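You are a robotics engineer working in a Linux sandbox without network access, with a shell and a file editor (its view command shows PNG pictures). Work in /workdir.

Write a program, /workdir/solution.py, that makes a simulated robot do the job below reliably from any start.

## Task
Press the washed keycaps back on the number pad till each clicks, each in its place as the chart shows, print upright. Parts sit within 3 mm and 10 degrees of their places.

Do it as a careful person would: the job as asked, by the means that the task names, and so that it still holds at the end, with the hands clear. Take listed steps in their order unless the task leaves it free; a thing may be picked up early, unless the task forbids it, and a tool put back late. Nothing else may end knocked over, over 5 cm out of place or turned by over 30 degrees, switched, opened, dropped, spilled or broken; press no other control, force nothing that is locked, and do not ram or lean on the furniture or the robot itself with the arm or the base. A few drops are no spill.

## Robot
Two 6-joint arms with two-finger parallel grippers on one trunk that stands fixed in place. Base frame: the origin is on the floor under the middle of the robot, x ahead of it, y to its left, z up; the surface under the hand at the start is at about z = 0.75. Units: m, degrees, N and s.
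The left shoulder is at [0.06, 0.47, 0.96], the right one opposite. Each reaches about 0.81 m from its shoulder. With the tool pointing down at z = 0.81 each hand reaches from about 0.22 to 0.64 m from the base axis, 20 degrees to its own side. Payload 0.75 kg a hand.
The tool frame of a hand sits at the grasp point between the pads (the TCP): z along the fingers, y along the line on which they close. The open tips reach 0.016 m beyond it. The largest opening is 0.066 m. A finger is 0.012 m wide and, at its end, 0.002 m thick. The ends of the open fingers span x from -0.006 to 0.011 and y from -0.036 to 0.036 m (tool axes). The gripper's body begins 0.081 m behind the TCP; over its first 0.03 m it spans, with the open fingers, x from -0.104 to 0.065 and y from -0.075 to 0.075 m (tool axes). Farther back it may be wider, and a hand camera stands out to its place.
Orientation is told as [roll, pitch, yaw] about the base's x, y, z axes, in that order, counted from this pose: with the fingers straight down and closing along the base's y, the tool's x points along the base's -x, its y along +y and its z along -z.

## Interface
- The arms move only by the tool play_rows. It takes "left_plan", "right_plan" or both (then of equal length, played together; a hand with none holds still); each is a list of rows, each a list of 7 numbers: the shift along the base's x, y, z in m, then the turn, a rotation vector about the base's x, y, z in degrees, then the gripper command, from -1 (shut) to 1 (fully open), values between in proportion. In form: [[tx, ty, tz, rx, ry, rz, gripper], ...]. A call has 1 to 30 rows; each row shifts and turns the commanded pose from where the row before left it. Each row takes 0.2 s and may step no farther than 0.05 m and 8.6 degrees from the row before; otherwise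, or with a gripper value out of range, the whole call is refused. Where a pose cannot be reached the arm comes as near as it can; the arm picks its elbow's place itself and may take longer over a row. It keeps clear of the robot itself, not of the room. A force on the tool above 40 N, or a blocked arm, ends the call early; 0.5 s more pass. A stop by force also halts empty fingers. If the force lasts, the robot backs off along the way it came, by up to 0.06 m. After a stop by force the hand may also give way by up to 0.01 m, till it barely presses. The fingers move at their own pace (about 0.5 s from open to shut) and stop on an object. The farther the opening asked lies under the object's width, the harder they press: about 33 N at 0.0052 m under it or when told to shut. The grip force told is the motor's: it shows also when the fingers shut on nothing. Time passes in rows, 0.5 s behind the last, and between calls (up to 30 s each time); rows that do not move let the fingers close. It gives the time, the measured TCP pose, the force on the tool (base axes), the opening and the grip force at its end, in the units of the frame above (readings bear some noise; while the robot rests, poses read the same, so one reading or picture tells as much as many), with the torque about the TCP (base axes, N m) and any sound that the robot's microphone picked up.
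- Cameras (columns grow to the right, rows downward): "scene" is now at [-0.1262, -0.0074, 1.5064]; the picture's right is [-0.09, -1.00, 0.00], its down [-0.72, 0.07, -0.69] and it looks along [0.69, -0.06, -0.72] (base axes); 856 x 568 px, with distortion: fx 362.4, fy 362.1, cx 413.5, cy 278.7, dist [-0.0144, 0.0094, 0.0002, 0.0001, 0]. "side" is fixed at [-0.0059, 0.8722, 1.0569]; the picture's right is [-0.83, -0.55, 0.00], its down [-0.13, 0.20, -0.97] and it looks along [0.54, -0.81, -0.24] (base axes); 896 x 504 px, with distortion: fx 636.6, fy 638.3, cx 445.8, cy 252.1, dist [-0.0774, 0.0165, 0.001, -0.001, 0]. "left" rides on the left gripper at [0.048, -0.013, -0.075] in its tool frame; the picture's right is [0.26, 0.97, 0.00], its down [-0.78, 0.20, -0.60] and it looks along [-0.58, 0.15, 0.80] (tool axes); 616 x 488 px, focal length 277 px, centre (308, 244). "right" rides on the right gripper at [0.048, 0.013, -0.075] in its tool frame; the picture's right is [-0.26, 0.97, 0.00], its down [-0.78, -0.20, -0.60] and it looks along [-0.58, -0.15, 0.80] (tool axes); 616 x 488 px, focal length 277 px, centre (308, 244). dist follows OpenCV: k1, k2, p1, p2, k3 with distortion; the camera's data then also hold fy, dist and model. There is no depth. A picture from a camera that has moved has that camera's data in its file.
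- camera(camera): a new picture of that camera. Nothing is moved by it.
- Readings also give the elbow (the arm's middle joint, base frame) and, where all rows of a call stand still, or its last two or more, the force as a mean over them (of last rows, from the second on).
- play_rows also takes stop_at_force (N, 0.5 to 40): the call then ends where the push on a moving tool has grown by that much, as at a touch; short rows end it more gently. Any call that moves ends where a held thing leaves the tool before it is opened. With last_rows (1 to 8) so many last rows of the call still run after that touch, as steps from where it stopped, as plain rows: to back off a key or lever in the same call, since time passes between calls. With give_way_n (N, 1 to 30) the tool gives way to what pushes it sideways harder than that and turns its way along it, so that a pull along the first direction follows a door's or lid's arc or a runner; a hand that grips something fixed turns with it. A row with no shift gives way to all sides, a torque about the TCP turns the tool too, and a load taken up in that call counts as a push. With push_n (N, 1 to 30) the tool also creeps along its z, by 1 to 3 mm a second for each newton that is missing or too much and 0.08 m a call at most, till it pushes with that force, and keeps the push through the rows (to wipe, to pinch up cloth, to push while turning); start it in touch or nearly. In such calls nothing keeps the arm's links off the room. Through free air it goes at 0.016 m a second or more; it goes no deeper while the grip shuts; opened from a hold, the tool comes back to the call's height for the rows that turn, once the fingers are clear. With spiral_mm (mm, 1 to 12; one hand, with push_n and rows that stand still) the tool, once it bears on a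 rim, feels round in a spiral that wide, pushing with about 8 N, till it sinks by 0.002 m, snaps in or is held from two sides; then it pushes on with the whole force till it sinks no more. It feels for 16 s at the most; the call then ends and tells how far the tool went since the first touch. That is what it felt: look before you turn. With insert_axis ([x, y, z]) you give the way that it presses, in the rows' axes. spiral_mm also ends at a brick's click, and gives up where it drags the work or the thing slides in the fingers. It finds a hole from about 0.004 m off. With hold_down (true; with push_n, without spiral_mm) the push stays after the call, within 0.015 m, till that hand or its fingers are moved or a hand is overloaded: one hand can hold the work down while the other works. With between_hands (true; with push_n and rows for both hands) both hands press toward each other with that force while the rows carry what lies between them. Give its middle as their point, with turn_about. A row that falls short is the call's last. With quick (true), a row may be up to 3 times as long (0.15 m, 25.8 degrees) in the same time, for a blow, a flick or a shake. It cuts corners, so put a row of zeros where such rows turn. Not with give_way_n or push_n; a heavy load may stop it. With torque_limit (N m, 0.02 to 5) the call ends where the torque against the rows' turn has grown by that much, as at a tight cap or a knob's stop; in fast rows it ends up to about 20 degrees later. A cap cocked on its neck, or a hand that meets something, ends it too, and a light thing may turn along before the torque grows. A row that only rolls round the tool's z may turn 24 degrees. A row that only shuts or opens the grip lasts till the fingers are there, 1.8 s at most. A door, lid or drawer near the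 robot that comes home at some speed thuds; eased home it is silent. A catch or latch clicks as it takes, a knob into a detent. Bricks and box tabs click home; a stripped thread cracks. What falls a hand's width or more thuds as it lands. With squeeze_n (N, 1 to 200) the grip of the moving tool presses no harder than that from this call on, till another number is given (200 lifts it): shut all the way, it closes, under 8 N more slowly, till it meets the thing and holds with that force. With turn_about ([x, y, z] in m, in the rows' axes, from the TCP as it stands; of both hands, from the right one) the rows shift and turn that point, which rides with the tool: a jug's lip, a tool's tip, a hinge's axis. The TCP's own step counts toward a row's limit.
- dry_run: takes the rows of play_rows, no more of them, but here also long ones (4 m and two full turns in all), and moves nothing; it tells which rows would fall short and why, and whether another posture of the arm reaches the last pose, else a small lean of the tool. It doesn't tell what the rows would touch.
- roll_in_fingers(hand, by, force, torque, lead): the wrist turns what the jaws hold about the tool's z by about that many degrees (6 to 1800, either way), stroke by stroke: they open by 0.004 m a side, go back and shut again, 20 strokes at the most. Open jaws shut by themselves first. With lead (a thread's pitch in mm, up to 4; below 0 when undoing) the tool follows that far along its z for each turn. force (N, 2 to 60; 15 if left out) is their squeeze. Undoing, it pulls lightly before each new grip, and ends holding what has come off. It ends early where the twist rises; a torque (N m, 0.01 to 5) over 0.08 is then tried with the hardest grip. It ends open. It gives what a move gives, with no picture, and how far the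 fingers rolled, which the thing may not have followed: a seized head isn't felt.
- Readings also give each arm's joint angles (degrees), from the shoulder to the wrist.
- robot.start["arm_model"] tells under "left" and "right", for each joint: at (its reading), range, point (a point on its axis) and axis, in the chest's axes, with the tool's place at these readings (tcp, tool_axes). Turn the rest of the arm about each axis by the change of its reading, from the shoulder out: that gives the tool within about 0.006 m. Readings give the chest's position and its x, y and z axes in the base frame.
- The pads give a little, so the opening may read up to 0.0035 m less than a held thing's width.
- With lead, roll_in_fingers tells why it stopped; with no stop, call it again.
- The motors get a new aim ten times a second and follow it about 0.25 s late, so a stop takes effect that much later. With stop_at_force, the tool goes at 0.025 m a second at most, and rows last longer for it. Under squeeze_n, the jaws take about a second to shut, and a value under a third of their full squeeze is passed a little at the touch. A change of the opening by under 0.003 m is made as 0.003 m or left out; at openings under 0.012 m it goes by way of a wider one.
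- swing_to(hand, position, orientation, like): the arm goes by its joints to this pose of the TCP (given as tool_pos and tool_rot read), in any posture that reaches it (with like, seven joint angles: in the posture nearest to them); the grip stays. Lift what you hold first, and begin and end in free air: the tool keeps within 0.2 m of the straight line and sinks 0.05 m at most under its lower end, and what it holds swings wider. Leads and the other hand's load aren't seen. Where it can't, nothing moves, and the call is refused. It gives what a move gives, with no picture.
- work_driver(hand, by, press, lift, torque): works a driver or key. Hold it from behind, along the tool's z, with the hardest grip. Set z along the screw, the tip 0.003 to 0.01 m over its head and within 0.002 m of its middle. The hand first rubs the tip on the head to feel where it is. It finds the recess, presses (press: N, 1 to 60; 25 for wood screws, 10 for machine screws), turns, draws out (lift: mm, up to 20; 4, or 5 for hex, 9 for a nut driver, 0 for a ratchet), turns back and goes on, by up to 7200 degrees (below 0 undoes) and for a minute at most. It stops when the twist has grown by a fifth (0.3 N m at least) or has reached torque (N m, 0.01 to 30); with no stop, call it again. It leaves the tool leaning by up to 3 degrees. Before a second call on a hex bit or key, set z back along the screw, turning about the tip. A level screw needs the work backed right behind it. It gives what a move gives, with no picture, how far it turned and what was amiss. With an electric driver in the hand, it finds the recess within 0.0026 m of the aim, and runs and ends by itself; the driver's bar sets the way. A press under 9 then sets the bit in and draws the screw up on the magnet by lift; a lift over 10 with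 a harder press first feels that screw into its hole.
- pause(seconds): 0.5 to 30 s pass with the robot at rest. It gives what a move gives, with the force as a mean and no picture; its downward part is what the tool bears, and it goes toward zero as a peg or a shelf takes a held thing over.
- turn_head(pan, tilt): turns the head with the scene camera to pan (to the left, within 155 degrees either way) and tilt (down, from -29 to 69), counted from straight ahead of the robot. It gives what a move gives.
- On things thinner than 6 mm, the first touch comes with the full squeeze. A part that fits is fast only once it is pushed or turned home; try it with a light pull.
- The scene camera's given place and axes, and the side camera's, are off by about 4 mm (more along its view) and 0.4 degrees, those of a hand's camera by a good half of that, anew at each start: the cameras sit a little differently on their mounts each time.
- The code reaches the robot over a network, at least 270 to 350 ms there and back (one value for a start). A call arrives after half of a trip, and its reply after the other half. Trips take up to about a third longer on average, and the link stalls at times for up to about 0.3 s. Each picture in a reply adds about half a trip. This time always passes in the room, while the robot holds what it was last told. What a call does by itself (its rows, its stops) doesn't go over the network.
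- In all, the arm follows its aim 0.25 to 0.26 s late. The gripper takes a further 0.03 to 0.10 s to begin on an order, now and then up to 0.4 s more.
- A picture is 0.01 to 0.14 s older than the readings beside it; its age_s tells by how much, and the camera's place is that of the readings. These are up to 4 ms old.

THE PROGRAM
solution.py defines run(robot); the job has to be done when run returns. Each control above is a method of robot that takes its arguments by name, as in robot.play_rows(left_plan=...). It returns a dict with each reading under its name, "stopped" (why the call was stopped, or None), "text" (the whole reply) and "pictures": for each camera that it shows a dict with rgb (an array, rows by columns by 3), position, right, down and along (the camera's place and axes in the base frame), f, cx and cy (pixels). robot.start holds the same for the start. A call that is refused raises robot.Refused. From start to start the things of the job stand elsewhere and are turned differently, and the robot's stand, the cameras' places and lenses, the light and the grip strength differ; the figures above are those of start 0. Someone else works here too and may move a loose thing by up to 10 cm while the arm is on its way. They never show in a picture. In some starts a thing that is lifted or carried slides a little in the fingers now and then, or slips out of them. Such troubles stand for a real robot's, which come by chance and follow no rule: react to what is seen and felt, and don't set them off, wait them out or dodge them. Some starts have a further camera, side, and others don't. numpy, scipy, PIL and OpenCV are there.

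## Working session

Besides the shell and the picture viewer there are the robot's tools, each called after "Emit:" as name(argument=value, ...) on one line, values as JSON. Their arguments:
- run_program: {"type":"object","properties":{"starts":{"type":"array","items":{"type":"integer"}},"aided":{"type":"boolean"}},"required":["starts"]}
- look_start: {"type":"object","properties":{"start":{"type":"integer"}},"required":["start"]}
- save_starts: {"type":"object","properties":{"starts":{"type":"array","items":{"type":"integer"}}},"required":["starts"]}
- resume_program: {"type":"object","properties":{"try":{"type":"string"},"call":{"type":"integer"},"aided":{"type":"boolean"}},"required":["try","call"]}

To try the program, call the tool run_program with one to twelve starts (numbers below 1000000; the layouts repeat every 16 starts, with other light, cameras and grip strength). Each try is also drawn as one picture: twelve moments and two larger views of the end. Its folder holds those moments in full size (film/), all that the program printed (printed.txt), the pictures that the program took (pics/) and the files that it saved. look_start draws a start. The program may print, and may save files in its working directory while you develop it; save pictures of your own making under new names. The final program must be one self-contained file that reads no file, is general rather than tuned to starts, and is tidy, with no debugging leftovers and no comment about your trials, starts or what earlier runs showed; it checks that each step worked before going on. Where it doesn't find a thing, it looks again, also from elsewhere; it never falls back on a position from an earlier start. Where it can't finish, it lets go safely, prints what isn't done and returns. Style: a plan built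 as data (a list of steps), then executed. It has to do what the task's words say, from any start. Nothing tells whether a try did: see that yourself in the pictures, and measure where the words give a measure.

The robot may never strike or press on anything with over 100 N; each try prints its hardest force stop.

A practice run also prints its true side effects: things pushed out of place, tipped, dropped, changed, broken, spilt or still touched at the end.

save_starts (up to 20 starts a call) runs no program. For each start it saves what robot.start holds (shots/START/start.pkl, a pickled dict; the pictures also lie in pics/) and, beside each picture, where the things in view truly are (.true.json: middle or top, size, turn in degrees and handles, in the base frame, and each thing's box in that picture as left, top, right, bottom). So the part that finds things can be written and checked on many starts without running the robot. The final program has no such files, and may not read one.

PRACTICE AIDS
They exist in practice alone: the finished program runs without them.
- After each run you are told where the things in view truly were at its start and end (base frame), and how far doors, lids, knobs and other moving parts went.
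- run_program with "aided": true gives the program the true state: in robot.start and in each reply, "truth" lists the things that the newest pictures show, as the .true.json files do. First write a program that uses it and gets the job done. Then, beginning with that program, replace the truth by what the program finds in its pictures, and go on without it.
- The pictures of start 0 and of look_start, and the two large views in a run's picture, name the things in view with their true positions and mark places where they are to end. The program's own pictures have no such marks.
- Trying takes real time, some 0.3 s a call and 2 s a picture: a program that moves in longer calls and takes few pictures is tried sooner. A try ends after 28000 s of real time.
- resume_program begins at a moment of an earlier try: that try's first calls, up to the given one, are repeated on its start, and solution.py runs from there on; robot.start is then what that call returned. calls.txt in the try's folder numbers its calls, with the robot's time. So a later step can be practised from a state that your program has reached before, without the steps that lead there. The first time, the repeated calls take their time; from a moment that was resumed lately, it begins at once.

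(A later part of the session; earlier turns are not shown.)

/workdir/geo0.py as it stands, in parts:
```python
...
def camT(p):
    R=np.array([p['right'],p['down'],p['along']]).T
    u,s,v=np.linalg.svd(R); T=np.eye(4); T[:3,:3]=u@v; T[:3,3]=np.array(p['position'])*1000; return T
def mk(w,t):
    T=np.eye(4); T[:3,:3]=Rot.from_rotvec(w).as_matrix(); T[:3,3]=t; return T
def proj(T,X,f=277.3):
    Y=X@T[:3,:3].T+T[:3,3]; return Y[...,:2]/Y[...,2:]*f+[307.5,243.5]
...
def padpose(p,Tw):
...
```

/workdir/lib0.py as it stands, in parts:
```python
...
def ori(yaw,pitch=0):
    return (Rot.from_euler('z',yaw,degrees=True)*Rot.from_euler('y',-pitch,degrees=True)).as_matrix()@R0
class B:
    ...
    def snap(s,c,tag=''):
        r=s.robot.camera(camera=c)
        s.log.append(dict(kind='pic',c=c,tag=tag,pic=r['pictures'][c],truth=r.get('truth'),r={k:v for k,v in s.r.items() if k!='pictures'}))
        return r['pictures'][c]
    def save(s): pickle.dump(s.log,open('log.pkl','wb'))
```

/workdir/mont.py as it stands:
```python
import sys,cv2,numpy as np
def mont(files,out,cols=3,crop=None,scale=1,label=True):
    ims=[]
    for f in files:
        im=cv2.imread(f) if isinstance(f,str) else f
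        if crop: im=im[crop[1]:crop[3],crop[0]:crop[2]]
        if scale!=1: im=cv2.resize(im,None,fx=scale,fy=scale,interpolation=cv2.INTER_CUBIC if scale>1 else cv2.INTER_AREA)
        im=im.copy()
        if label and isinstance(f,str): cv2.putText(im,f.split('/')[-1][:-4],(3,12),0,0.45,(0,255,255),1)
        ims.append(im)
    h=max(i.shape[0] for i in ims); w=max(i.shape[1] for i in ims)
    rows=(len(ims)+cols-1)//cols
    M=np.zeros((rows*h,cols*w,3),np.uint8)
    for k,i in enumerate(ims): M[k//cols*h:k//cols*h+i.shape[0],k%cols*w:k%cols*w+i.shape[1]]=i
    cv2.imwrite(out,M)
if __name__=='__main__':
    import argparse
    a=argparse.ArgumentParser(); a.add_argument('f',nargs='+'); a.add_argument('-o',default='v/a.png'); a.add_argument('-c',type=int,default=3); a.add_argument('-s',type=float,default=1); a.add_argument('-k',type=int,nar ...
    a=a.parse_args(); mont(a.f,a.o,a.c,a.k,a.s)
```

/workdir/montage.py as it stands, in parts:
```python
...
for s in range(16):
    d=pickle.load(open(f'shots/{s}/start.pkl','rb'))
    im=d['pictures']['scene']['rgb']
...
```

```bash
cd /workdir; cat > kin0.py <<'E'
import pickle,numpy as np
from scipy.spatial.transform import Rotation as Rot
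R0=np.diag([-1.,1,-1]); IDX=[0,1,3,4,5,6]
class Kin:
    def __init__(s,start,h):
        m=start['arm_model'][h]; c=np.array(start['chest position'])*1000
        s.q0=np.radians(m['at'])[IDX]; s.P=np.array(m['point'])[IDX]*1000+c; A=np.array(m['axis'])[IDX]; s.A=A/np.linalg.norm(A,axis=1)[:,None]
        s.T0=np.eye(4); s.T0[:3,:3]=Rot.from_matrix(np.array(m['tool_axes']).T).as_matrix(); s.T0[:3,3]=np.array(m['tcp'])*1000+c
    def fk(s,q):
        R=np.eye(3);t=np.zeros(3);A=[];P=[]
        for i in range(6):
            A.append(R@s.A[i]);P.append(R@s.P[i]+t)
            Ri=Rot.from_rotvec(s.A[i]*(q[i]-s.q0[i])).as_matrix(); t=t+R@(s.P[i]-Ri@s.P[i]); R=R@Ri
        T=np.eye(4);T[:3,:3]=R;T[:3,3]=t;T=T@s.T0
        A=np.array(A);J=np.vstack([np.cross(A,T[:3,3]-np.array(P)).T,A.T]); return T,J
    def ik(s,T,q):
        q=q.copy()
        for i in range(30):
            F,J=s.fk(q); e=np.r_[T[:3,3]-F[:3,3],Rot.from_matrix(T[:3,:3]@F[:3,:3].T).as_rotvec()]
            d=np.linalg.solve(J,e); q+=d*min(1,0.3/np.abs(d).max())
            if np.abs(d).max()<1e-7: break
        return q
def tool(r,h):
    T=np.eye(4);T[:3,3]=np.array(r[h+'_tool_pos'])*1000;T[:3,:3]=Rot.from_euler('xyz',r[h+'_tool_rot'],degrees=True).as_matrix()@R0;return T
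if __name__=='__main__':
    np.set_printoptions(suppress=True,linewidth=200,precision=2)
    st=pickle.load(open('shots/0/start.pkl','rb')); L=pickle.load(open('runs/003_start0/log.pkl','rb'))
    h='left';K=Kin(st,h);C=tool(st,h);qp=K.q0;E=[];TA=[]
    for n,e in enumerate(L):
        if e['kind']!='move' or e['h']!=h: continue
        for r in e['rows']: C[:3,3]+=r[:3]*1000; C[:3,:3]=Rot.from_rotvec(r[3:6],degrees=True).as_matrix()@C[:3,:3]
        qr=np.radians(e['r'][h+'_joint angles'])[IDX]; T=tool(e['r'],h); F,J=K.fk(qr); q=K.ik(T,qr); qc=K.ik(C,q)
        J[:3]/=1000; tau=-J.T@np.r_[e['r'][h+'_contact_force'],e['r'][h+'_moment']]
        if n<22 or n>62: print(e['tag'].ljust(5),'fk',np.linalg.norm((F-T)[:3,3]).round(1),'dq',np.degrees(q-qp).round(1),'c-q',np.degrees(qc-q),'tau',tau)
        qp=q
E
python3 kin0.py
```

```text
      fk 0.5 dq [ -1.7  32.5  -9.5   0.3 -23.7 -15.5] c-q [-0.08  0.93 -2.06 -0.24  0.9  -0.17] tau [ 0.12 -0.55 -2.26  0.07 -1.62  0.01]
zero  fk 0.8 dq [-0.   0.  -0.1 -0.   0.1 -0. ] c-q [-0.07  0.9  -1.98 -0.24  0.85 -0.17] tau [ 0.22 -0.44 -1.83  0.1  -1.32  0.01]
zero  fk 0.5 dq [ 0.  -0.   0.  -0.  -0.1  0. ] c-q [-0.08  0.92 -2.02 -0.19  0.96 -0.2 ] tau [-0.04 -0.5  -1.95  0.   -1.4  -0.  ]
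zero  fk 0.2 dq [-0.   0.   0.   0.1 -0.1 -0.1] c-q [-0.05  0.9  -2.03 -0.29  1.03 -0.13] tau [-0.14 -0.56 -1.9  -0.06 -1.34 -0.03]
zero5 fk 0.4 dq [-0.   0.1 -0.1 -0.   0.1 -0. ] c-q [-0.04  0.84 -1.89 -0.29  0.96 -0.12] tau [-0.06 -0.06 -1.4   0.03 -1.15  0.03]
ax0   fk 0.4 dq [ 0.  -0.   0.  -0.  -0.1  0. ] c-q [-0.12  1.01 -2.22 -0.25  1.21 -0.22] tau [-0.1  -0.38 -1.79 -0.04 -1.32 -0.  ]
ax0   fk 0.6 dq [-0.1  0.1 -0.3  0.1  0.1 -0.1] c-q [-0.13  1.03 -2.19 -0.3   1.29 -0.2 ] tau [-0.06 -0.59 -2.27  0.02 -1.49  0.03]
ax0   fk 0.6 dq [-0.2  0.1 -0.2  0.   0.  -0.2] c-q [-0.01  1.04 -2.31 -0.3   1.4  -0.08] tau [ 0.15 -0.74 -2.39  0.01 -1.53 -0.01]
ax0   fk 0.9 dq [ 0.   0.2 -0.5 -0.   0.3  0. ] c-q [-0.08  1.01 -2.13 -0.3   1.25 -0.16] tau [ 0.22 -0.46 -2.27  0.08 -1.54 -0.03]
ax0   fk 0.7 dq [ 0.   0.  -0.1 -0.   0.   0. ] c-q [-0.01  0.84 -1.78 -0.3   1.07 -0.09] tau [ 0.04 -0.16 -1.8   0.02 -1.35  0.  ]
ax0   fk 0.6 dq [ 0.  -0.   0.1 -0.  -0.1  0. ] c-q [ 0.05  0.73 -1.57 -0.25  1.06 -0.05] tau [-0.03  0.34 -0.54  0.02 -0.6   0.03]
ax0   fk 0.6 dq [-0.   0.1 -0.1  0.   0.1 -0. ] c-q [ 0.13  0.5  -1.16 -0.3   0.79  0.05] tau [0.15 0.5  0.58 0.09 0.17 0.03]
ax0   fk 0.6 dq [ 0.  -0.   0.1 -0.  -0.2  0. ] c-q [ 0.19  0.35 -0.98 -0.25  0.85  0.1 ] tau [ 0.17  0.89  1.01  0.05  0.35 -0.  ]
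ax0   fk 0.4 dq [-0.  -0.   0.1  0.  -0.1 -0. ] c-q [-0.01  0.86 -1.97 -0.25  1.33 -0.11] tau [-0.63  0.04 -0.9  -0.17 -0.66  0.03]
ax0   fk 0.4 dq [-0.  0.  0.  0. -0. -0.] c-q [ 0.2   0.39 -1.09 -0.25  0.92  0.1 ] tau [0.68 1.   1.18 0.23 0.48 0.02]
ax1   fk 0.6 dq [ 0.  -0.   0.3 -0.  -0.1  0. ] c-q [ 0.09  0.28 -1.15 -0.25  0.87 -0.  ] tau [ 0.1   1.38  1.94  0.06  0.89 -0.  ]
ax1   fk 0.5 dq [-0.  -0.   0.1  0.  -0.1 -0. ] c-q [ 0.02  0.15 -1.06 -0.29  0.82 -0.05] tau [ 0.02  0.66  1.55  0.01  0.89 -0.03]
ax1   fk 0.8 dq [ 0.   0.   0.5 -0.1 -0.2  0.1] c-q [-0.1   0.02 -1.37 -0.24  0.89 -0.2 ] tau [ 0.27  0.45  2.08  0.08  1.37 -0.01]
ax1   fk 0.6 dq [-0.  0. -0. -0.  0. -0.] c-q [-0.17 -0.1  -1.13 -0.24  0.78 -0.27] tau [-0.48  0.26  1.73 -0.16  1.18 -0.01]
ax1   fk 0.5 dq [-0.  -0.   0.1  0.  -0.  -0. ] c-q [-0.08  0.04 -1.42 -0.24  0.93 -0.18] tau [-0.29  0.68  1.89 -0.06  1.13  0.03]
      fk 0.4 dq [ 0.2 -0.7 -3.2 -0.1  4.8 -0. ] c-q [ 0.3  -0.82 -1.93 -0.34  0.91  0.31] tau [ 0.46 -1.51 -0.71  0.13  0.13 -0.03]
      fk 0.5 dq [ 0.1 -1.  -0.8 -0.3  0.6  0.2] c-q [ 0.29 -1.05 -1.4  -0.2   0.44  0.26] tau [ 0.02 -1.49 -0.77 -0.04  0.13 -0.01]
      fk 0.6 dq [  3.7  -8.8  22.3 -14.8 -31.4  13.3] c-q [ 0.25 -0.91 -0.82 -0.42  0.75  0.46] tau [-0.27 -0.65  1.87  0.04  1.28  0.  ]
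      fk 0.1 dq [-0.  -0.   0.3 -0.2  0.5  0.1] c-q [ 0.25 -0.51 -0.99 -0.21  0.76  0.61] tau [-0.04 -0.    0.93  0.02  0.61 -0.03]
      fk 0.5 dq [ -3.1   9.9 -20.1  13.9  26.8  31.7] c-q [-0.15  0.83 -1.76  0.51  0.79  0.02] tau [-0.19 -0.43 -2.12 -0.01 -1.45  0.07]
      fk 0.5 dq [-0.3  1.  -0.2  0.8 -0.4 -0.6] c-q [-0.39  0.82 -1.73  0.93  0.61 -0.58] tau [ 0.1  -0.3  -1.47  0.09 -1.18  0.  ]
      fk 0.3 dq [-0.1  0.1 -0.2 -0.4 -0.  45.6] c-q [-0.34  0.29 -0.74  1.2  -0.49 -0.45] tau [ 0.24 -0.18 -2.07  0.06 -1.56 -0.03]
      fk 0.3 dq [-0.1  0.  -0.   0.9 -0.3  0.2] c-q [-0.41  0.09 -0.44  1.06 -0.41 -0.86] tau [ 0.09  0.34  0.02  0.04 -0.17  0.01]
      fk 0.8 dq [  -0.5    0.7   -1.2    0.5    2.3 -137.1] c-q [ 0.46  0.66 -1.68 -0.92  0.68  0.77] tau [-0.41 -0.74 -1.72 -0.15 -1.12 -0.01]
      fk 0.6 dq [ 0.1  0.   0.1 -0.4 -1.3  0.5] c-q [ 0.79 -0.22 -0.35 -1.23 -0.18  1.05] tau [0.34 0.57 1.36 0.08 0.79 0.01]
      fk 0.9 dq [  0.1  -0.1   1.8   0.5  -1.  -44.6] c-q [ 0.67 -1.4  -0.05 -1.13 -0.97  1.22] tau [-0.23 -0.34  0.83 -0.13  0.9  -0.04]
      fk 0.6 dq [-0.  -0.6 -0.1 -0.4  0.1  0.2] c-q [ 0.89 -1.56 -0.5  -1.55 -0.84  1.88] tau [ 0.61 -0.89  0.37  0.13  0.66 -0.01]
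      fk 0.3 dq [  6.7   6.3 -13.5 -17.7  16.2  10.5] c-q [ 0.69  0.37 -0.99 -1.45 -0.16  1.08] tau [ 0.82 -0.86 -2.32 -0.07 -1.68 -0.02]
      fk 0.6 dq [-0.   1.6 -0.3 -0.1  0.3  0.3] c-q [ 0.57  0.36 -0.75 -1.09 -0.22  1.17] tau [-0.05 -0.06 -1.2  -0.12 -1.15  0.  ]
      fk 0.3 dq [ -9.1  12.7 -21.2  24.2  18.7  77.5] c-q [ 0.26 -0.61 -2.4   0.09  1.26  0.82] tau [-0.25  0.63  2.89 -0.18  3.08  0.02]
      fk 0.5 dq [-0.2 -3.7  4.   0.8 -3.  -0.2] c-q [ 0.17 -0.66 -2.36  0.15  1.35  0.42] tau [-0.14  0.47  2.45 -0.13  2.55 -0.  ]
      fk 0.5 dq [ -1.8 -32.6  40.7  -7.9 -27.3  11.8] c-q [ 0.31 -0.72 -0.99  0.07  0.83  0.42] tau [-0.21 -0.42  1.79 -0.15  1.47 -0.04]
      fk 0.2 dq [-19.4   1.1  19.2   1.3 -20.8 -19.6] c-q [ 0.6   0.69 -0.34 -0.44  0.07  0.83] tau [-0.01  0.83  0.91  0.04  0.23  0.03]
      fk 0.4 dq [-0.   2.1  0.1 -0.5 -0.9 -0. ] c-q [ 0.91  0.76 -0.91 -0.88  0.46  1.53] tau [-0.44  0.46 -0.41 -0.2  -0.47 -0.02]
      fk 0.7 dq [-16.6   6.6 -12.2  -0.6   5.8 -16.1] c-q [ 0.67  0.23 -0.72 -0.76  0.3   1.15] tau [ 0.04 -1.05 -2.39 -0.02 -1.22 -0.02]
      fk 0.7 dq [-0.  -0.  -0.3  0.1  0.3 -0.2] c-q [ 0.46  0.02 -0.72 -0.75  0.22  1.04] tau [ 0.12  0.11 -0.43  0.04 -0.46 -0.01]
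      fk 0.2 dq [  9.7 -15.8  29.7  -0.1 -13.9   9.9] c-q [ 1.02 -0.6  -0.1  -0.95  0.13  1.88] tau [ 0.09 -0.19  1.91 -0.02  1.11 -0.01]
      fk 0.3 dq [ 0.6 -0.6  0.6 -0.  -0.1  0.7] c-q [ 0.92 -0.56 -0.1  -0.84 -0.03  1.6 ] tau [ 0.32 -0.32  1.7   0.09  1.07 -0.03]
      fk 0.4 dq [ -1.6  15.7 -30.1  -0.1  13.7  -1.6] c-q [ 0.31  0.47 -1.   -0.43  0.4   0.6 ] tau [ 0.03 -0.49 -2.04 -0.03 -1.17 -0.05]
      fk 0.1 dq [-0.5  0.8 -0.7  0.5  0.2 -1. ] c-q [ 0.42  0.59 -1.27 -0.74  0.88  1.09] tau [-0.36 -0.57 -2.2  -0.05 -1.25  0.04]
      fk 0.7 dq [-8.9 -7.3 15.4 -0.2 -7.  -8.2] c-q [ 0.53 -0.75 -0.38 -0.95  0.43  1.11] tau [ 0.15 -0.38  1.61  0.    1.06 -0.02]
      fk 0.3 dq [-0.  -0.8  0.  -0.1  0.5 -0.4] c-q [ 0.53 -1.13  0.14 -0.93 -0.21  1.3 ] tau [-0.07  0.02  1.62 -0.11  1.12 -0.04]
      fk 0.5 dq [-0.  -9.1 15.3  0.  -6.9 -0.2] c-q [ 0.8  -0.59  0.19 -1.09 -0.59  2.17] tau [ 0.02 -0.36  1.55  0.11  0.97  0.06]
      fk 0.4 dq [ 0.1 -0.   0.5 -0.1 -1.2  1. ] c-q [ 0.89  0.13 -0.17 -1.    0.06  1.79] tau [-0.11  0.11  1.4   0.    0.7   0.03]
      fk 0.5 dq [  9.    8.6 -14.9  -0.    7.3   8.4] c-q [ 0.76  0.72 -1.25 -0.68  0.72  1.57] tau [ 0.11 -0.22 -1.68  0.02 -0.87 -0.01]
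      fk 0.7 dq [ 0.1  0.4 -0.8  0.   0.3  0.2] c-q [ 0.73  0.78 -1.35 -0.53  0.84  1.53] tau [ 0.11 -0.32 -1.98  0.01 -1.04 -0.01]
      fk 0.5 dq [  6.7  10.6 -19.8   0.2   9.6   6.7] c-q [ 0.65  0.72 -1.57 -0.51  0.88  1.37] tau [-0.05 -0.37 -1.93  0.02 -1.18 -0.  ]
      fk 0.8 dq [ 0.1 -0.  -0.1 -0.2 -0.1  0.3] c-q [ 0.7   0.45 -1.18 -0.4   0.74  1.26] tau [ 0.04  0.19 -0.32 -0.02 -0.39  0.01]
```

```bash
cd /workdir; (cat lib0.py; sed -n '/^R0=/,/^if __name__/p' kin0.py | head -n -1) > lib1.py; cat >> lib1.py <<'E'
def mkT(p,R):
    T=np.eye(4);T[:3,:3]=R;T[:3,3]=p;return T
class J(B):
    def __init__(s,robot):
        super().__init__(robot); s.K={h:Kin(robot.start,h) for h in('left','right')}; s.C={h:tool(robot.start,h) for h in s.K}
    def q(s,h): return s.K[h].ik(tool(s.r,h),np.radians(s.r[h+'_joint angles'])[IDX])
    def swing(s,h,T):
        s.r=s.robot.swing_to(hand=h,position=list(T[:3,3]/1000),orientation=list(Rot.from_matrix(T[:3,:3]@R0).as_euler('xyz',degrees=True))); s.C[h]=T.copy()
        s.log.append(dict(kind='swing',h=h,T=T,r={k:v for k,v in s.r.items() if k!='pictures'}))
    def path(s,h,Ts,tag='',**kw):
        rows=[]
        for T in Ts:
            C=s.C[h]; rows.append([*((T-C)[:3,3]/1000),*Rot.from_matrix(T[:3,:3]@C[:3,:3].T).as_rotvec(degrees=True),s.g[h]]); s.C[h]=T.copy()
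        for i in range(0,len(rows),30):
            s.rows(h,rows[i:i+30],tag,**kw)
        s.log[-1]['C']=s.C[h].copy()
    def jmove(s,h,q,n=None,rest=0):
        K=s.K[h]; qc=K.ik(s.C[h],s.q(h)); T=K.fk(q)[0]; C=s.C[h]
        n=n or int(max(2,np.ceil(np.linalg.norm((T-C)[:3,3])/20),np.ceil(np.degrees(np.abs(q-qc)).sum()/7)))
        s.path(h,[K.fk(qc+(q-qc)*(i+1)/n)[0] for i in range(n)]+[T]*rest); s.log[-1]['qc']=q.copy()
E
cat lib1.py > solution.py; cat >> solution.py <<'E'
def run(robot):
    b=J(robot); rng=np.random.default_rng(0); h='left'
    for g in [1,0.5,0,-0.3,-0.6,-1]:
        b.g['left']=b.g['right']=g
        if g==1:
            b.swing('left',mkT([400,330,860],ori(20,0))); b.swing('right',mkT([420,-20,830],ori(130,0)))
            b.swing('left',mkT([370,250,830],ori(-20,-15))@np.eye(4))
        b.rows('left',[[0]*6+[g]]*3); b.rows('right',[[0]*6+[g]]*3); b.snap('left','f%g'%g); b.snap('right','f%g'%g)
    b.g['left']=b.g['right']=1
    b.swing('right',mkT([380,-250,950],ori(0,0)))
    for yaw,pitch,z in [(166,-30,820),(76,0,820)]:
        b.swing(h,mkT([400,200,900],ori(yaw,pitch)))
        b.path(h,[mkT([400+54*t,200-61*t,900+(z-900)*t],ori(yaw,pitch)) for t in np.linspace(0.2,1,6)])
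        q0=b.K[h].ik(b.C[h],b.q(h)); print(np.degrees(q0).round(1)); b.snap(h,'pad')
        d=np.zeros(6)
        for i in range(50):
            d=np.clip(d+rng.normal(0,1,6)*rng.choice([0.3,0.8,1.5]),-2,2)
            b.jmove(h,q0+np.radians(d),n=int(rng.choice([1,2,4])),rest=int(rng.choice([0,2])))
            if i%5==0: b.snap(h,'pad')
        b.path(h,[mkT([454-54*t,139+61*t,z+(900-z)*t],ori(yaw,pitch)) for t in np.linspace(0.2,1,6)])
    b.save()
E
```

```text
(no output)
```

Emit:
run_program(starts=[16])

```text
start 16: the program ran to its end; ended at 205 s after 156 calls; force stops 0; side effects: none; picture: runs/004_start16/film.png
truly, at the start (base frame, m): number pad middle [0.454, 0.139, 0.758], turned -14.0 degrees; lock keycap middle [0.465, 0.353, 0.76], turned -102.0 degrees; slash keycap middle [0.386, -0.116, 0.76], turned -88.0 degrees; star keycap middle [0.523, 0.482, 0.76], turned -101.0 degrees; minus keycap middle [0.445, -0.112, 0.76], turned -17.0 degrees; seven keycap middle [0.386, -0.179, 0.76], turned -97.0 degrees; eight keycap middle [0.506, -0.235, 0.76], turned -77.0 degrees; nine keycap middle [0.404, 0.414, 0.76], turned 168.0 degrees; plus keycap middle [0.522, 0.411, 0.76], turned -104.0 degrees; four keycap middle [0.443, -0.175, 0.76], turned -86.0 degrees; five keycap middle [0.468, 0.484, 0.76], turned -96.0 degrees; six keycap middle [0.448, -0.238, 0.76], turned 4.0 degrees; one keycap middle [0.5, -0.172, 0.76], turned -65.0 degrees; two keycap middle [0.408, 0.481, 0.76], turned -68.0 degrees; three keycap middle [0.467, 0.417, 0.76], turned -177.0 degrees; enter keycap middle [0.523, 0.351, 0.76], turned -75.0 degrees
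truly, at the end (base frame, m): number pad middle [0.454, 0.139, 0.758], turned -14.0 degrees; lock keycap middle [0.465, 0.353, 0.76], turned -102.0 degrees; slash keycap middle [0.386, -0.116, 0.76], turned -88.0 degrees; star keycap middle [0.523, 0.482, 0.76], turned -101.0 degrees; minus keycap middle [0.445, -0.112, 0.76], turned -17.0 degrees; seven keycap middle [0.386, -0.179, 0.76], turned -97.0 degrees; eight keycap middle [0.506, -0.235, 0.76], turned -77.0 degrees; nine keycap middle [0.404, 0.414, 0.76], turned 168.0 degrees; plus keycap middle [0.522, 0.411, 0.76], turned -104.0 degrees; four keycap middle [0.443, -0.175, 0.76], turned -86.0 degrees; five keycap middle [0.468, 0.484, 0.76], turned -96.0 degrees; six keycap middle [0.448, -0.238, 0.76], turned 4.0 degrees; one keycap middle [0.5, -0.172, 0.76], turned -65.0 degrees; two keycap middle [0.408, 0.481, 0.76], turned -68.0 degrees; three keycap middle [0.467, 0.417, 0.76], turned -177.0 degrees; enter keycap middle [0.523, 0.351, 0.76], turned -75.0 degrees
[  46.    29.9  101.2  -35.4   27.2 -119.4]
[ 40.   41.3  73.7   0.   65.1 116. ]
```

```bash
cd /workdir; cat > an4.py <<'E'
from kin0 import *
import geo0,cv2
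np.set_printoptions(suppress=True,linewidth=200,precision=2)
st=pickle.load(open('shots/0/start.pkl','rb')); L=pickle.load(open('runs/004_start16/log.pkl','rb'))
h='left';K=Kin(st,h); D=[]
Tw=geo0.mk([0,0,np.radians(-14)],[454,139,767])@geo0.mk([0,0,0],[0,-4,0])
for e in L:
    if 'qc' in e:
        q=K.ik(tool(e['r'],h),np.radians(e['r'][h+'_joint angles'])[IDX]); D.append(np.degrees(np.r_[e['qc'],q]))
    if e['kind']=='pic' and e['tag']=='pad':
        T,n,rms=geo0.padpose(e['pic'],Tw); P=geo0.camT(e['pic'])@T
        print(n,round(rms,2),P[:3,3].round(1),Rot.from_matrix(P[:3,:3]).as_euler('xyz',degrees=True).round(2))
D=np.array(D)
W=300; im=np.full((2*W,6*W,3),255,np.uint8)
for b in range(2):
    d=D[b*50:b*50+50]; 
    for j in range(6):
        dq=np.diff(d[:,6+j]); e=(d[:,j]-d[:,6+j])[1:]
        ox,oy=j*W+W//2,b*W+W//2
        for t in range(-2,3):
            cv2.line(im,(ox-140,oy-t*55),(ox+140,oy-t*55),(200,200,200) if t else (0,0,0)); cv2.line(im,(ox+t*55,oy-140),(ox+t*55,oy+140),(200,200,200) if t else (0,0,0))
        for x,y in zip(dq,e): cv2.circle(im,(int(ox+x*55),int(oy-y*55)),2,(0,0,255),-1)
cv2.imwrite('v/a.png',im)
E
python3 an4.py; python3 mont.py $(ls runs/004_start16/pics/*left.png | sed -n '2p;4p;7p;8p') $(ls runs/004_start16/pics/*right.png | sed -n '2p;7p') -o v/b.png
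```

```text
17 0.1 [455.5 140.5 769.4] [  1.06   0.65 -13.46]
17 0.3 [455.3 140.8 769.3] [  1.09   0.76 -13.43]
15 0.1 [455.2 140.6 769.5] [  1.13   0.74 -13.5 ]
16 0.14 [455.  140.4 769.3] [  1.41   0.86 -13.47]
16 0.09 [455.  140.7 769.5] [  1.22   0.59 -13.43]
16 0.12 [455.2 140.5 769.3] [  1.05   0.72 -13.44]
17 0.14 [455.3 140.8 769.5] [  1.1    0.64 -13.38]
16 0.14 [455.1 140.4 769.3] [  1.06   0.7  -13.46]
15 0.14 [455.3 140.3 768.9] [  0.98   0.71 -13.49]
16 0.15 [455.1 140.6 769.2] [  1.23   0.69 -13.44]
16 0.11 [455.3 140.9 769.1] [  0.99   0.65 -13.4 ]
17 0.12 [450.3 138.9 771. ] [  0.53   1.13 -14.51]
17 0.09 [450.4 138.9 771. ] [  0.42   1.18 -14.51]
17 0.11 [450.3 139.2 770.9] [  0.54   0.98 -14.51]
15 0.16 [450.5 138.8 771. ] [  0.37   1.2  -14.5 ]
15 0.51 [450.2 138.5 771. ] [  0.54   1.28 -14.54]
17 0.09 [450.3 138.6 771.3] [  0.38   1.03 -14.55]
17 0.26 [450.2 138.4 771. ] [  0.48   1.12 -14.49]
16 0.12 [450.2 138.5 771.1] [  0.43   1.23 -14.52]
17 0.12 [449.6 139.1 771.2] [  0.46   1.06 -14.53]
17 0.25 [449.8 138.8 771.2] [  0.36   1.16 -14.56]
16 0.14 [450.5 138.9 771.2] [  0.36   1.28 -14.48]
```

View /workdir/v/a.png

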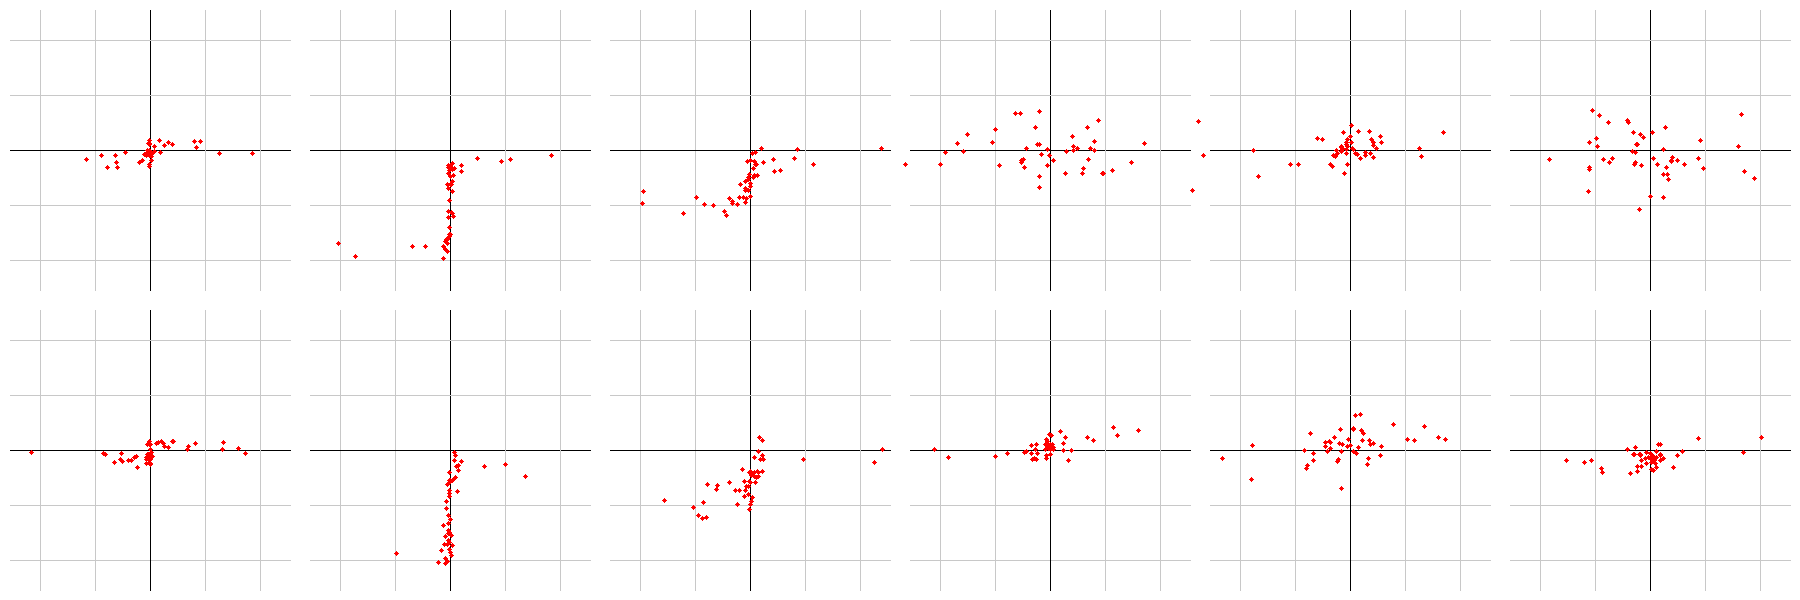

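View /workdir/v/b.png

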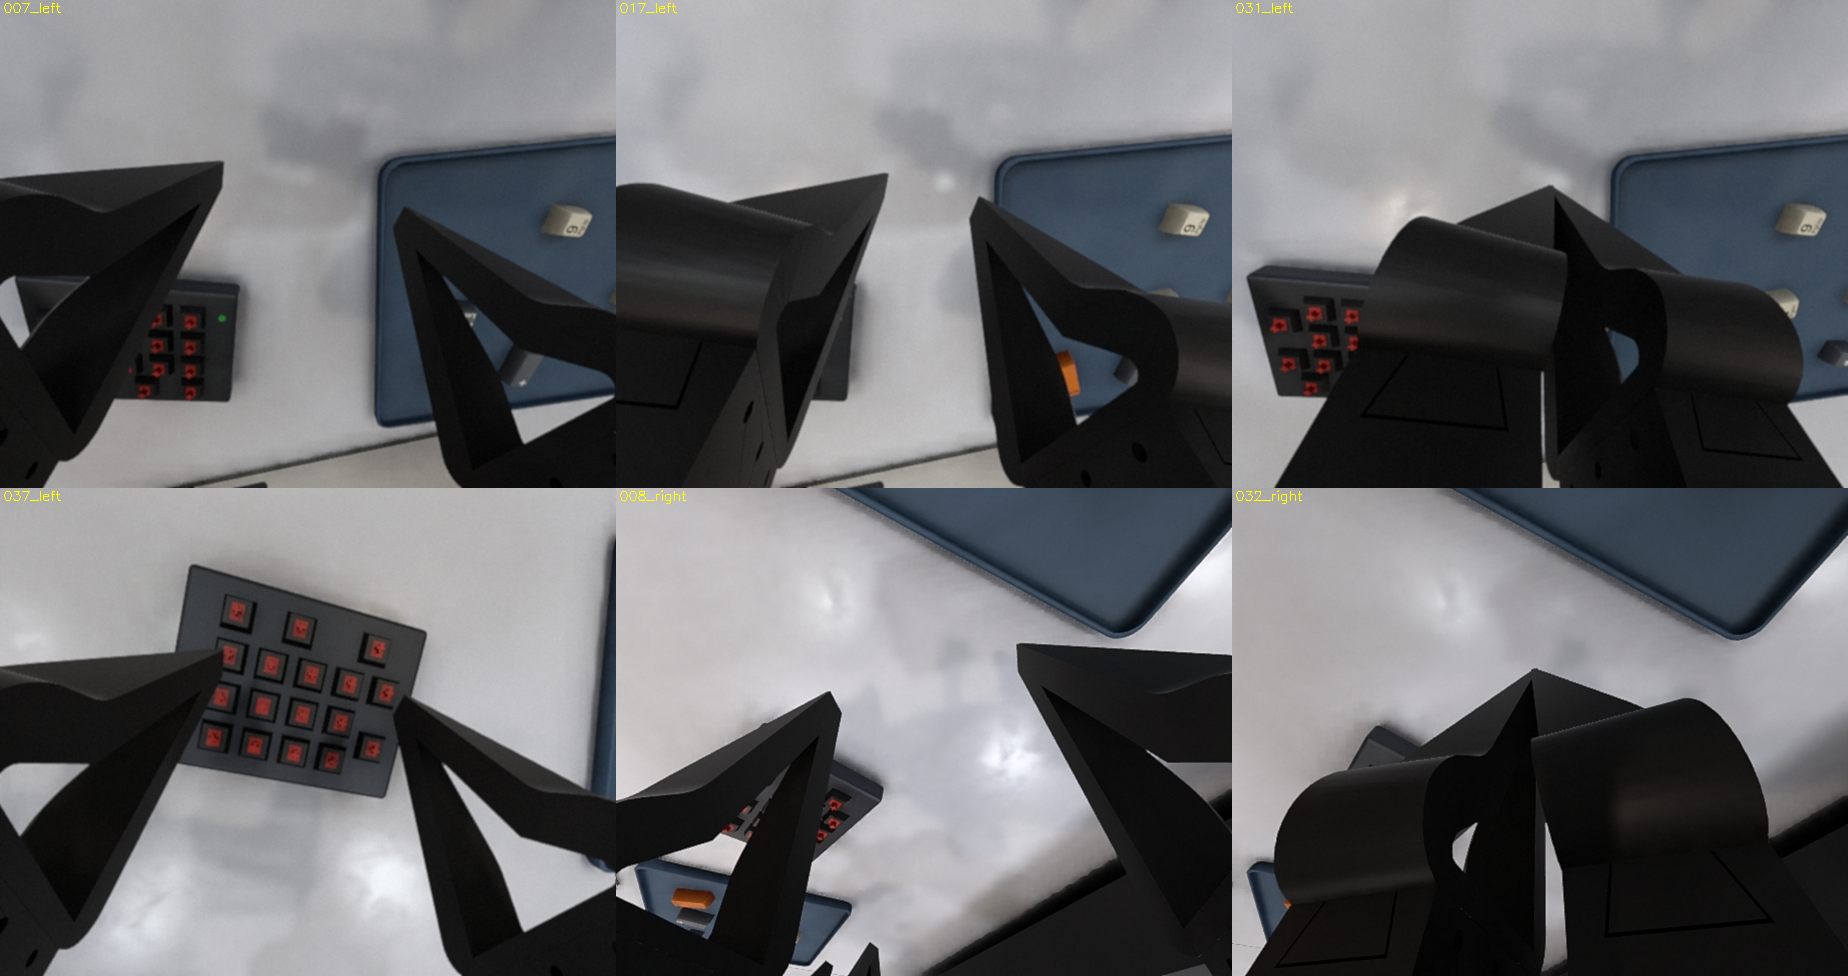

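```bash
cd /workdir; cat > fing.py <<'E'
from geo0 import *
from kin0 import tool
from mont import mont
np.set_printoptions(suppress=True,linewidth=200,precision=3)
views=[]  # (gray, Tcam_in_tool, opening, group)
for s in range(16):
    d=pickle.load(open(f'shots/{s}/start.pkl','rb'))
    for h in('left','right'):
        views.append([d['pictures'][h]['rgb'],np.linalg.inv(tool(d,h))@camT(d['pictures'][h]),d[h+'_opening']*1000,(s,h)])
for e in pickle.load(open('runs/004_start16/log.pkl','rb')):
    if e['kind']=='pic' and e['tag'][0]=='f':
        h=e['c']; views.append([e['pic']['rgb'],np.linalg.inv(tool(e['r'],h))@camT(e['pic']),e['r'][h+'_opening']*1000,(16,h)])
NOM={}
for h in('left','right'):
    Ts=np.array([v[1] for v in views if v[3][1]==h]); print(h,Ts.mean(0)[:3].round(4).tolist(),Ts.std(0)[:3,3],Ts.std(0)[:3,:3].max())
    T=np.eye(4);T[:3,3]=Ts.mean(0)[:3,3];T[:3,:3]=Rot.from_matrix(Ts[:,:3,:3]).mean().as_matrix();NOM[h]=T; print(Rot.from_matrix(T[:3,:3]).as_rotvec())
print([v[2] for v in views[32:]])
G=sorted(set(v[3] for v in views))
# segments: (x, y outward from the inner face, z)
S=np.array([[[9.7,2,13.5],[17,18,-20]],[[9,0,13.5],[1.5,0,13.5]],[[0.3,0,12],[-14,3,-45]]],float)
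def pts(S,op,n=(14,5,14)):
    X=[];D=[]
    for sg in(1,-1):
        for k,(a,b) in enumerate(S):
            t=np.linspace(0.08,0.92,n[k])[:,None]; p=a+(b-a)*t; p=p*[1,sg,1]+[0,sg*op/2,0]; X.append(p); D.append(np.tile((b-a)*[1,sg,1],(n[k],1))*sg)
    return np.vstack(X),np.vstack(D)
def search(gray,T,X,D,rng):
    uv=proj(T,X); d=proj(T,X+D*1e-3)-uv; d/=np.linalg.norm(d,axis=1)[:,None]; n=np.c_[d[:,1],-d[:,0]]
    sg=np.r_[np.ones(14),-np.ones(5),-np.ones(14)]; n*=np.r_[sg,sg][:,None]
    s=np.arange(-rng,rng+.01,0.25); P=uv[:,None]+s[None,:,None]*n[:,None]
    pr=map_coordinates(gray,[P[...,1],P[...,0]],order=1,mode='nearest'); g=gaussian_filter(pr,(0,3),order=(0,1),mode='nearest')
    sc=g/(gaussian_filter(np.roll(pr,10,1),(0,3))+15)
    i=np.clip(sc.argmax(1),5,len(s)-6); r=np.arange(len(i))
    w=i[:,None]+np.arange(-4,5); i=np.clip(i-4+g[r[:,None],w].argmax(1),1,len(s)-2)
    a,b,c=g[r,i-1],g[r,i],g[r,i+1]; o=s[i]+0.25*np.clip((a-c)/(2*(a-2*b+c)-1e-9),-1,1)
    ok=(b>1.5)&(uv[:,0]>3)&(uv[:,0]<612)&(uv[:,1]<484)
    return uv+o[:,None]*n,n,ok
cam={g:np.zeros(6) for g in G}
def Tc(g,x): return np.linalg.inv(mk([0,0,0],x[3:])@NOM[g[1]]@mk(x[:3]/57.3,[0,0,0]))
use=[v for v in views if v[2]>30]
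for v in use: v.append(v[0].astype(np.float32).mean(2))
for it,rng in enumerate([25,20,12,8,5,3,3]):
    M=[search(v[4],Tc(v[3],cam[v[3]]),*pts(S,v[2]),rng) for v in use]
    def res(x):
        S_=S+x[:18].reshape(3,2,3); o=[x[:18]*0.02]
        c=x[18:].reshape(-1,6)
        for v,(m,n,ok) in zip(use,M): o.append(((proj(Tc(v[3],c[G.index(v[3])]),pts(S_,v[2])[0])-m)*n).sum(1)*ok)
        o.append((c/[.25,.25,.25,2,2,2]).ravel()*0.3); o.append(c.mean(0)*30)
        return np.concatenate(o)
    r=least_squares(res,np.r_[np.zeros(18),np.ravel([cam[g] for g in G])],loss='cauchy',f_scale=max(0.3,rng/6),max_nfev=12)
    S=S+r.x[:18].reshape(3,2,3); cam=dict(zip(G,r.x[18:].reshape(-1,6))); f=r.fun[18:18+66*len(use)]; print(np.median(np.abs(f[f!=0])))
print(S); print(np.std(list(cam.values()),0),np.abs(list(cam.values())).max(0)); print(cam[(0,'left')],cam[(0,'right')],cam[(16,'left')])
ims=[]
for v in use[:2]+use[-2:]:
    im=cv2.resize(v[0][120:330,100:520,::-1],None,fx=2,fy=2)
    for u in proj(Tc(v[3],cam[v[3]]),pts(S,v[2])[0]): cv2.circle(im,(int((u[0]-100)*2+.5),int((u[1]-120)*2+.5)),1,(0,0,255),-1)
    ims.append(im)
mont(ims,'v/a.png',2)
E
time python3 fing.py
```

```text
left [[0.2561, -0.7756, -0.5769, 47.8354], [0.9667, 0.2056, 0.1526, -12.7545], [0.0003, -0.5968, 0.8024, -75.4496]] [0.376 0.309 0.147] 0.0011576645062282712
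[-0.544 -0.419  1.264]
right [[-0.2558, -0.7759, -0.5767, 47.5397], [0.9667, -0.2055, -0.1524, 12.6467], [-0.0002, -0.5965, 0.8026, -75.4695]] [0.326 0.369 0.097] 0.0010306515629952403
[-0.448 -0.582  1.759]
[65.9, 65.9, 50.0, 50.0, 32.9, 32.9, 22.9, 22.9, 12.9, 12.9, 0.0, 0.0]
0.5699433366094069
0.2877658491129229
0.186922107562836
0.16934609242628884
0.12792008809995659
0.11002726518844241
0.08491477524300883
[[[-14.12  -40.319 121.126]
  [ 18.27   21.91  -31.815]]

 [[ -5.275   5.709  31.54 ]
  [  1.202   2.721  26.245]]

 [[-16.219   4.312 -25.51 ]
  [-26.069   6.946 -53.891]]]
[0.391 0.143 0.264 1.921 1.31  1.999] [2.081 0.368 0.76  5.214 3.471 5.194]
[-0.053  0.008 -0.329 -0.293  2.339  0.912] [-0.031 -0.051  0.195  4.503  2.016 -1.156] [ 0.31   0.082  0.149 -0.111 -1.884 -0.642]
real	1m25.998s
user	1m40.536s
sys	0m0.286s
```

View /workdir/v/a.png

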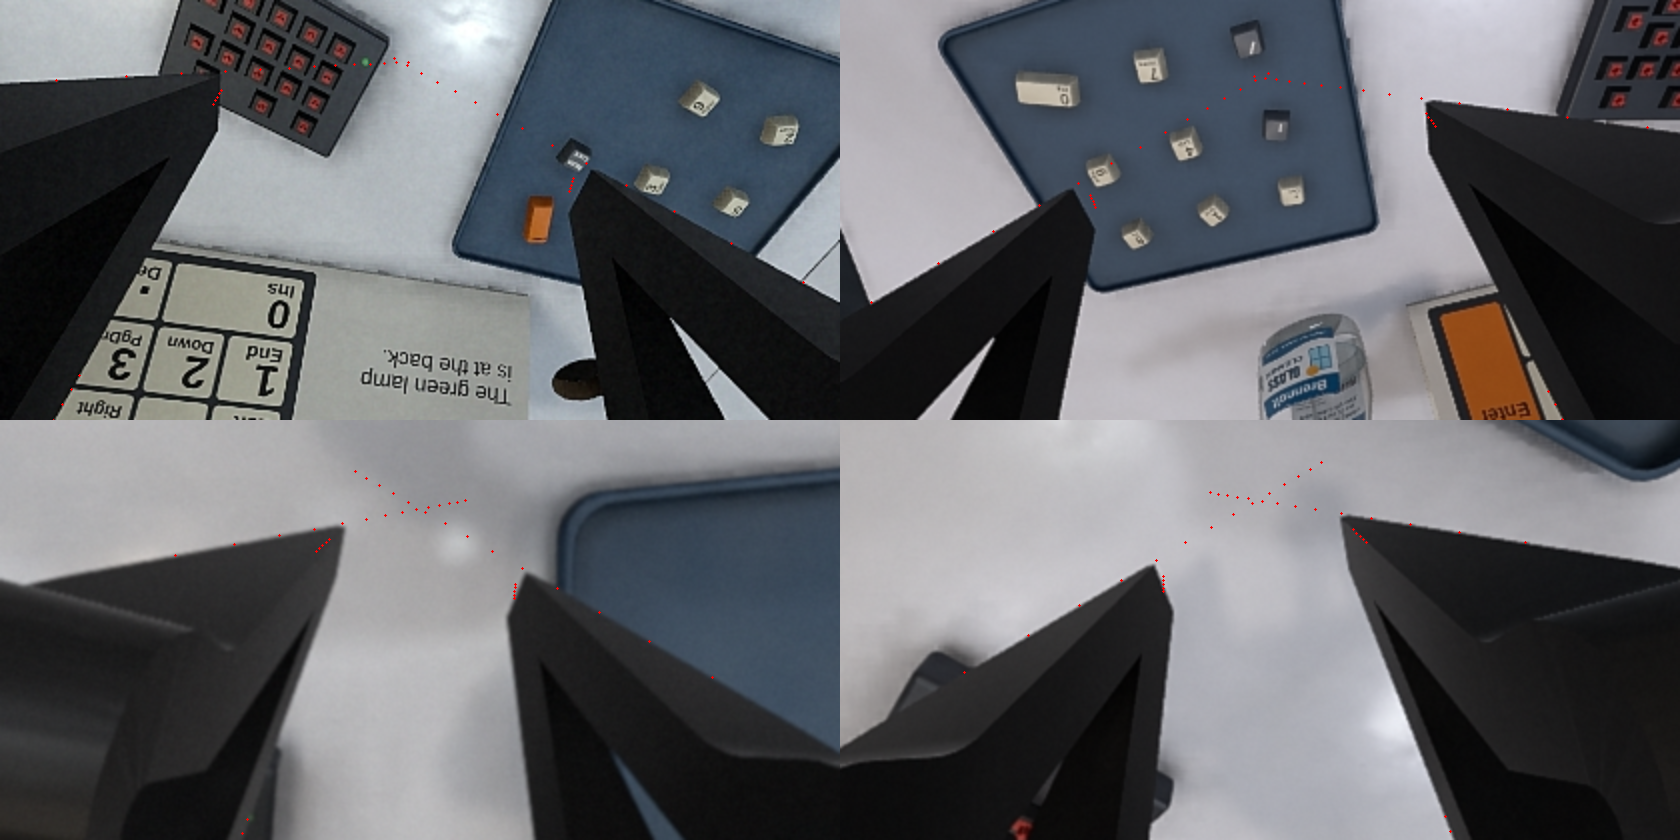

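```bash
cd /workdir; python3 - <<'E'
s=open('fing.py').read()
s=s.replace("sg=np.r_[np.ones(14),-np.ones(5),-np.ones(14)]; n*=np.r_[sg,sg][:,None]","inn=proj(T,np.c_[np.full(66,3.),X[:,1]*0+np.sign(X[:,1])*(np.abs(X[14,1])+5),np.full(66,-2.)]); n*=np.sign(((uv-inn)*n).sum(1))[:,None]")
s=s.replace("o=[x[:18]*0.02]","o=[x[:18]*W]").replace("cam={g:","W=np.array([.02,.02,50,.02,.02,50,50,.02,.02,50,.02,.02,.02,.02,50,.02,.02,50]);cam={g:")
s=s.replace("S=np.array([[[9.7,2,13.5],[17,18,-20]],[[9,0,13.5],[1.5,0,13.5]],[[0.3,0,12],[-14,3,-45]]],float)","S=np.array([[[9,2.5,12],[15.7,17,-12]],[[8.5,0,14],[2,0,14]],[[-1,0.5,11],[-21,5,-40]]],float)")
s=s.replace("S_=S+x[:18].reshape(3,2,3); o=[x[:18]*W]","S_=S+(x[:18]*(W<1)).reshape(3,2,3); o=[x[:18]*W]").replace("S=S+r.x[:18].reshape(3,2,3)","S=S+(r.x[:18]*(W<1)).reshape(3,2,3)")
s=s.replace("    r=least_squares(res,","    from scipy.sparse import lil_matrix\n    r=least_squares(res,").replace("max_nfev=12","max_nfev=8")
s=s.replace("for it,rng in enumerate([25,20,12,8,5,3,3]):","for it,rng in enumerate([22,12,6,3,3]):")
open('fing.py','w').write(s)
E
OMP_NUM_THREADS=1 python3 fing.py | tail -16
```

```text
[65.9, 65.9, 50.0, 50.0, 32.9, 32.9, 22.9, 22.9, 12.9, 12.9, 0.0, 0.0]
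0.41052284632422165
0.16867639714790533
0.10182592287471079
0.08670535824767146
0.08630341792415361
[[[  9.314   3.455  12.   ]
  [ 14.194  13.688 -12.   ]]

 [[  8.5     0.253  15.395]
  [  2.      0.064  14.99 ]]

 [[ -2.673   0.547  11.   ]
  [-20.795   5.487 -40.   ]]]
[0.132 0.572 0.323 1.967 1.725 1.838] [0.289 2.335 1.184 5.204 5.71  3.485]
[-0.045  0.187 -0.259 -0.22   2.189  0.74 ] [-0.156 -0.156  0.114  4.654  2.067 -0.936] [ 0.149  0.269  0.182  0.095 -2.156 -0.549]
```

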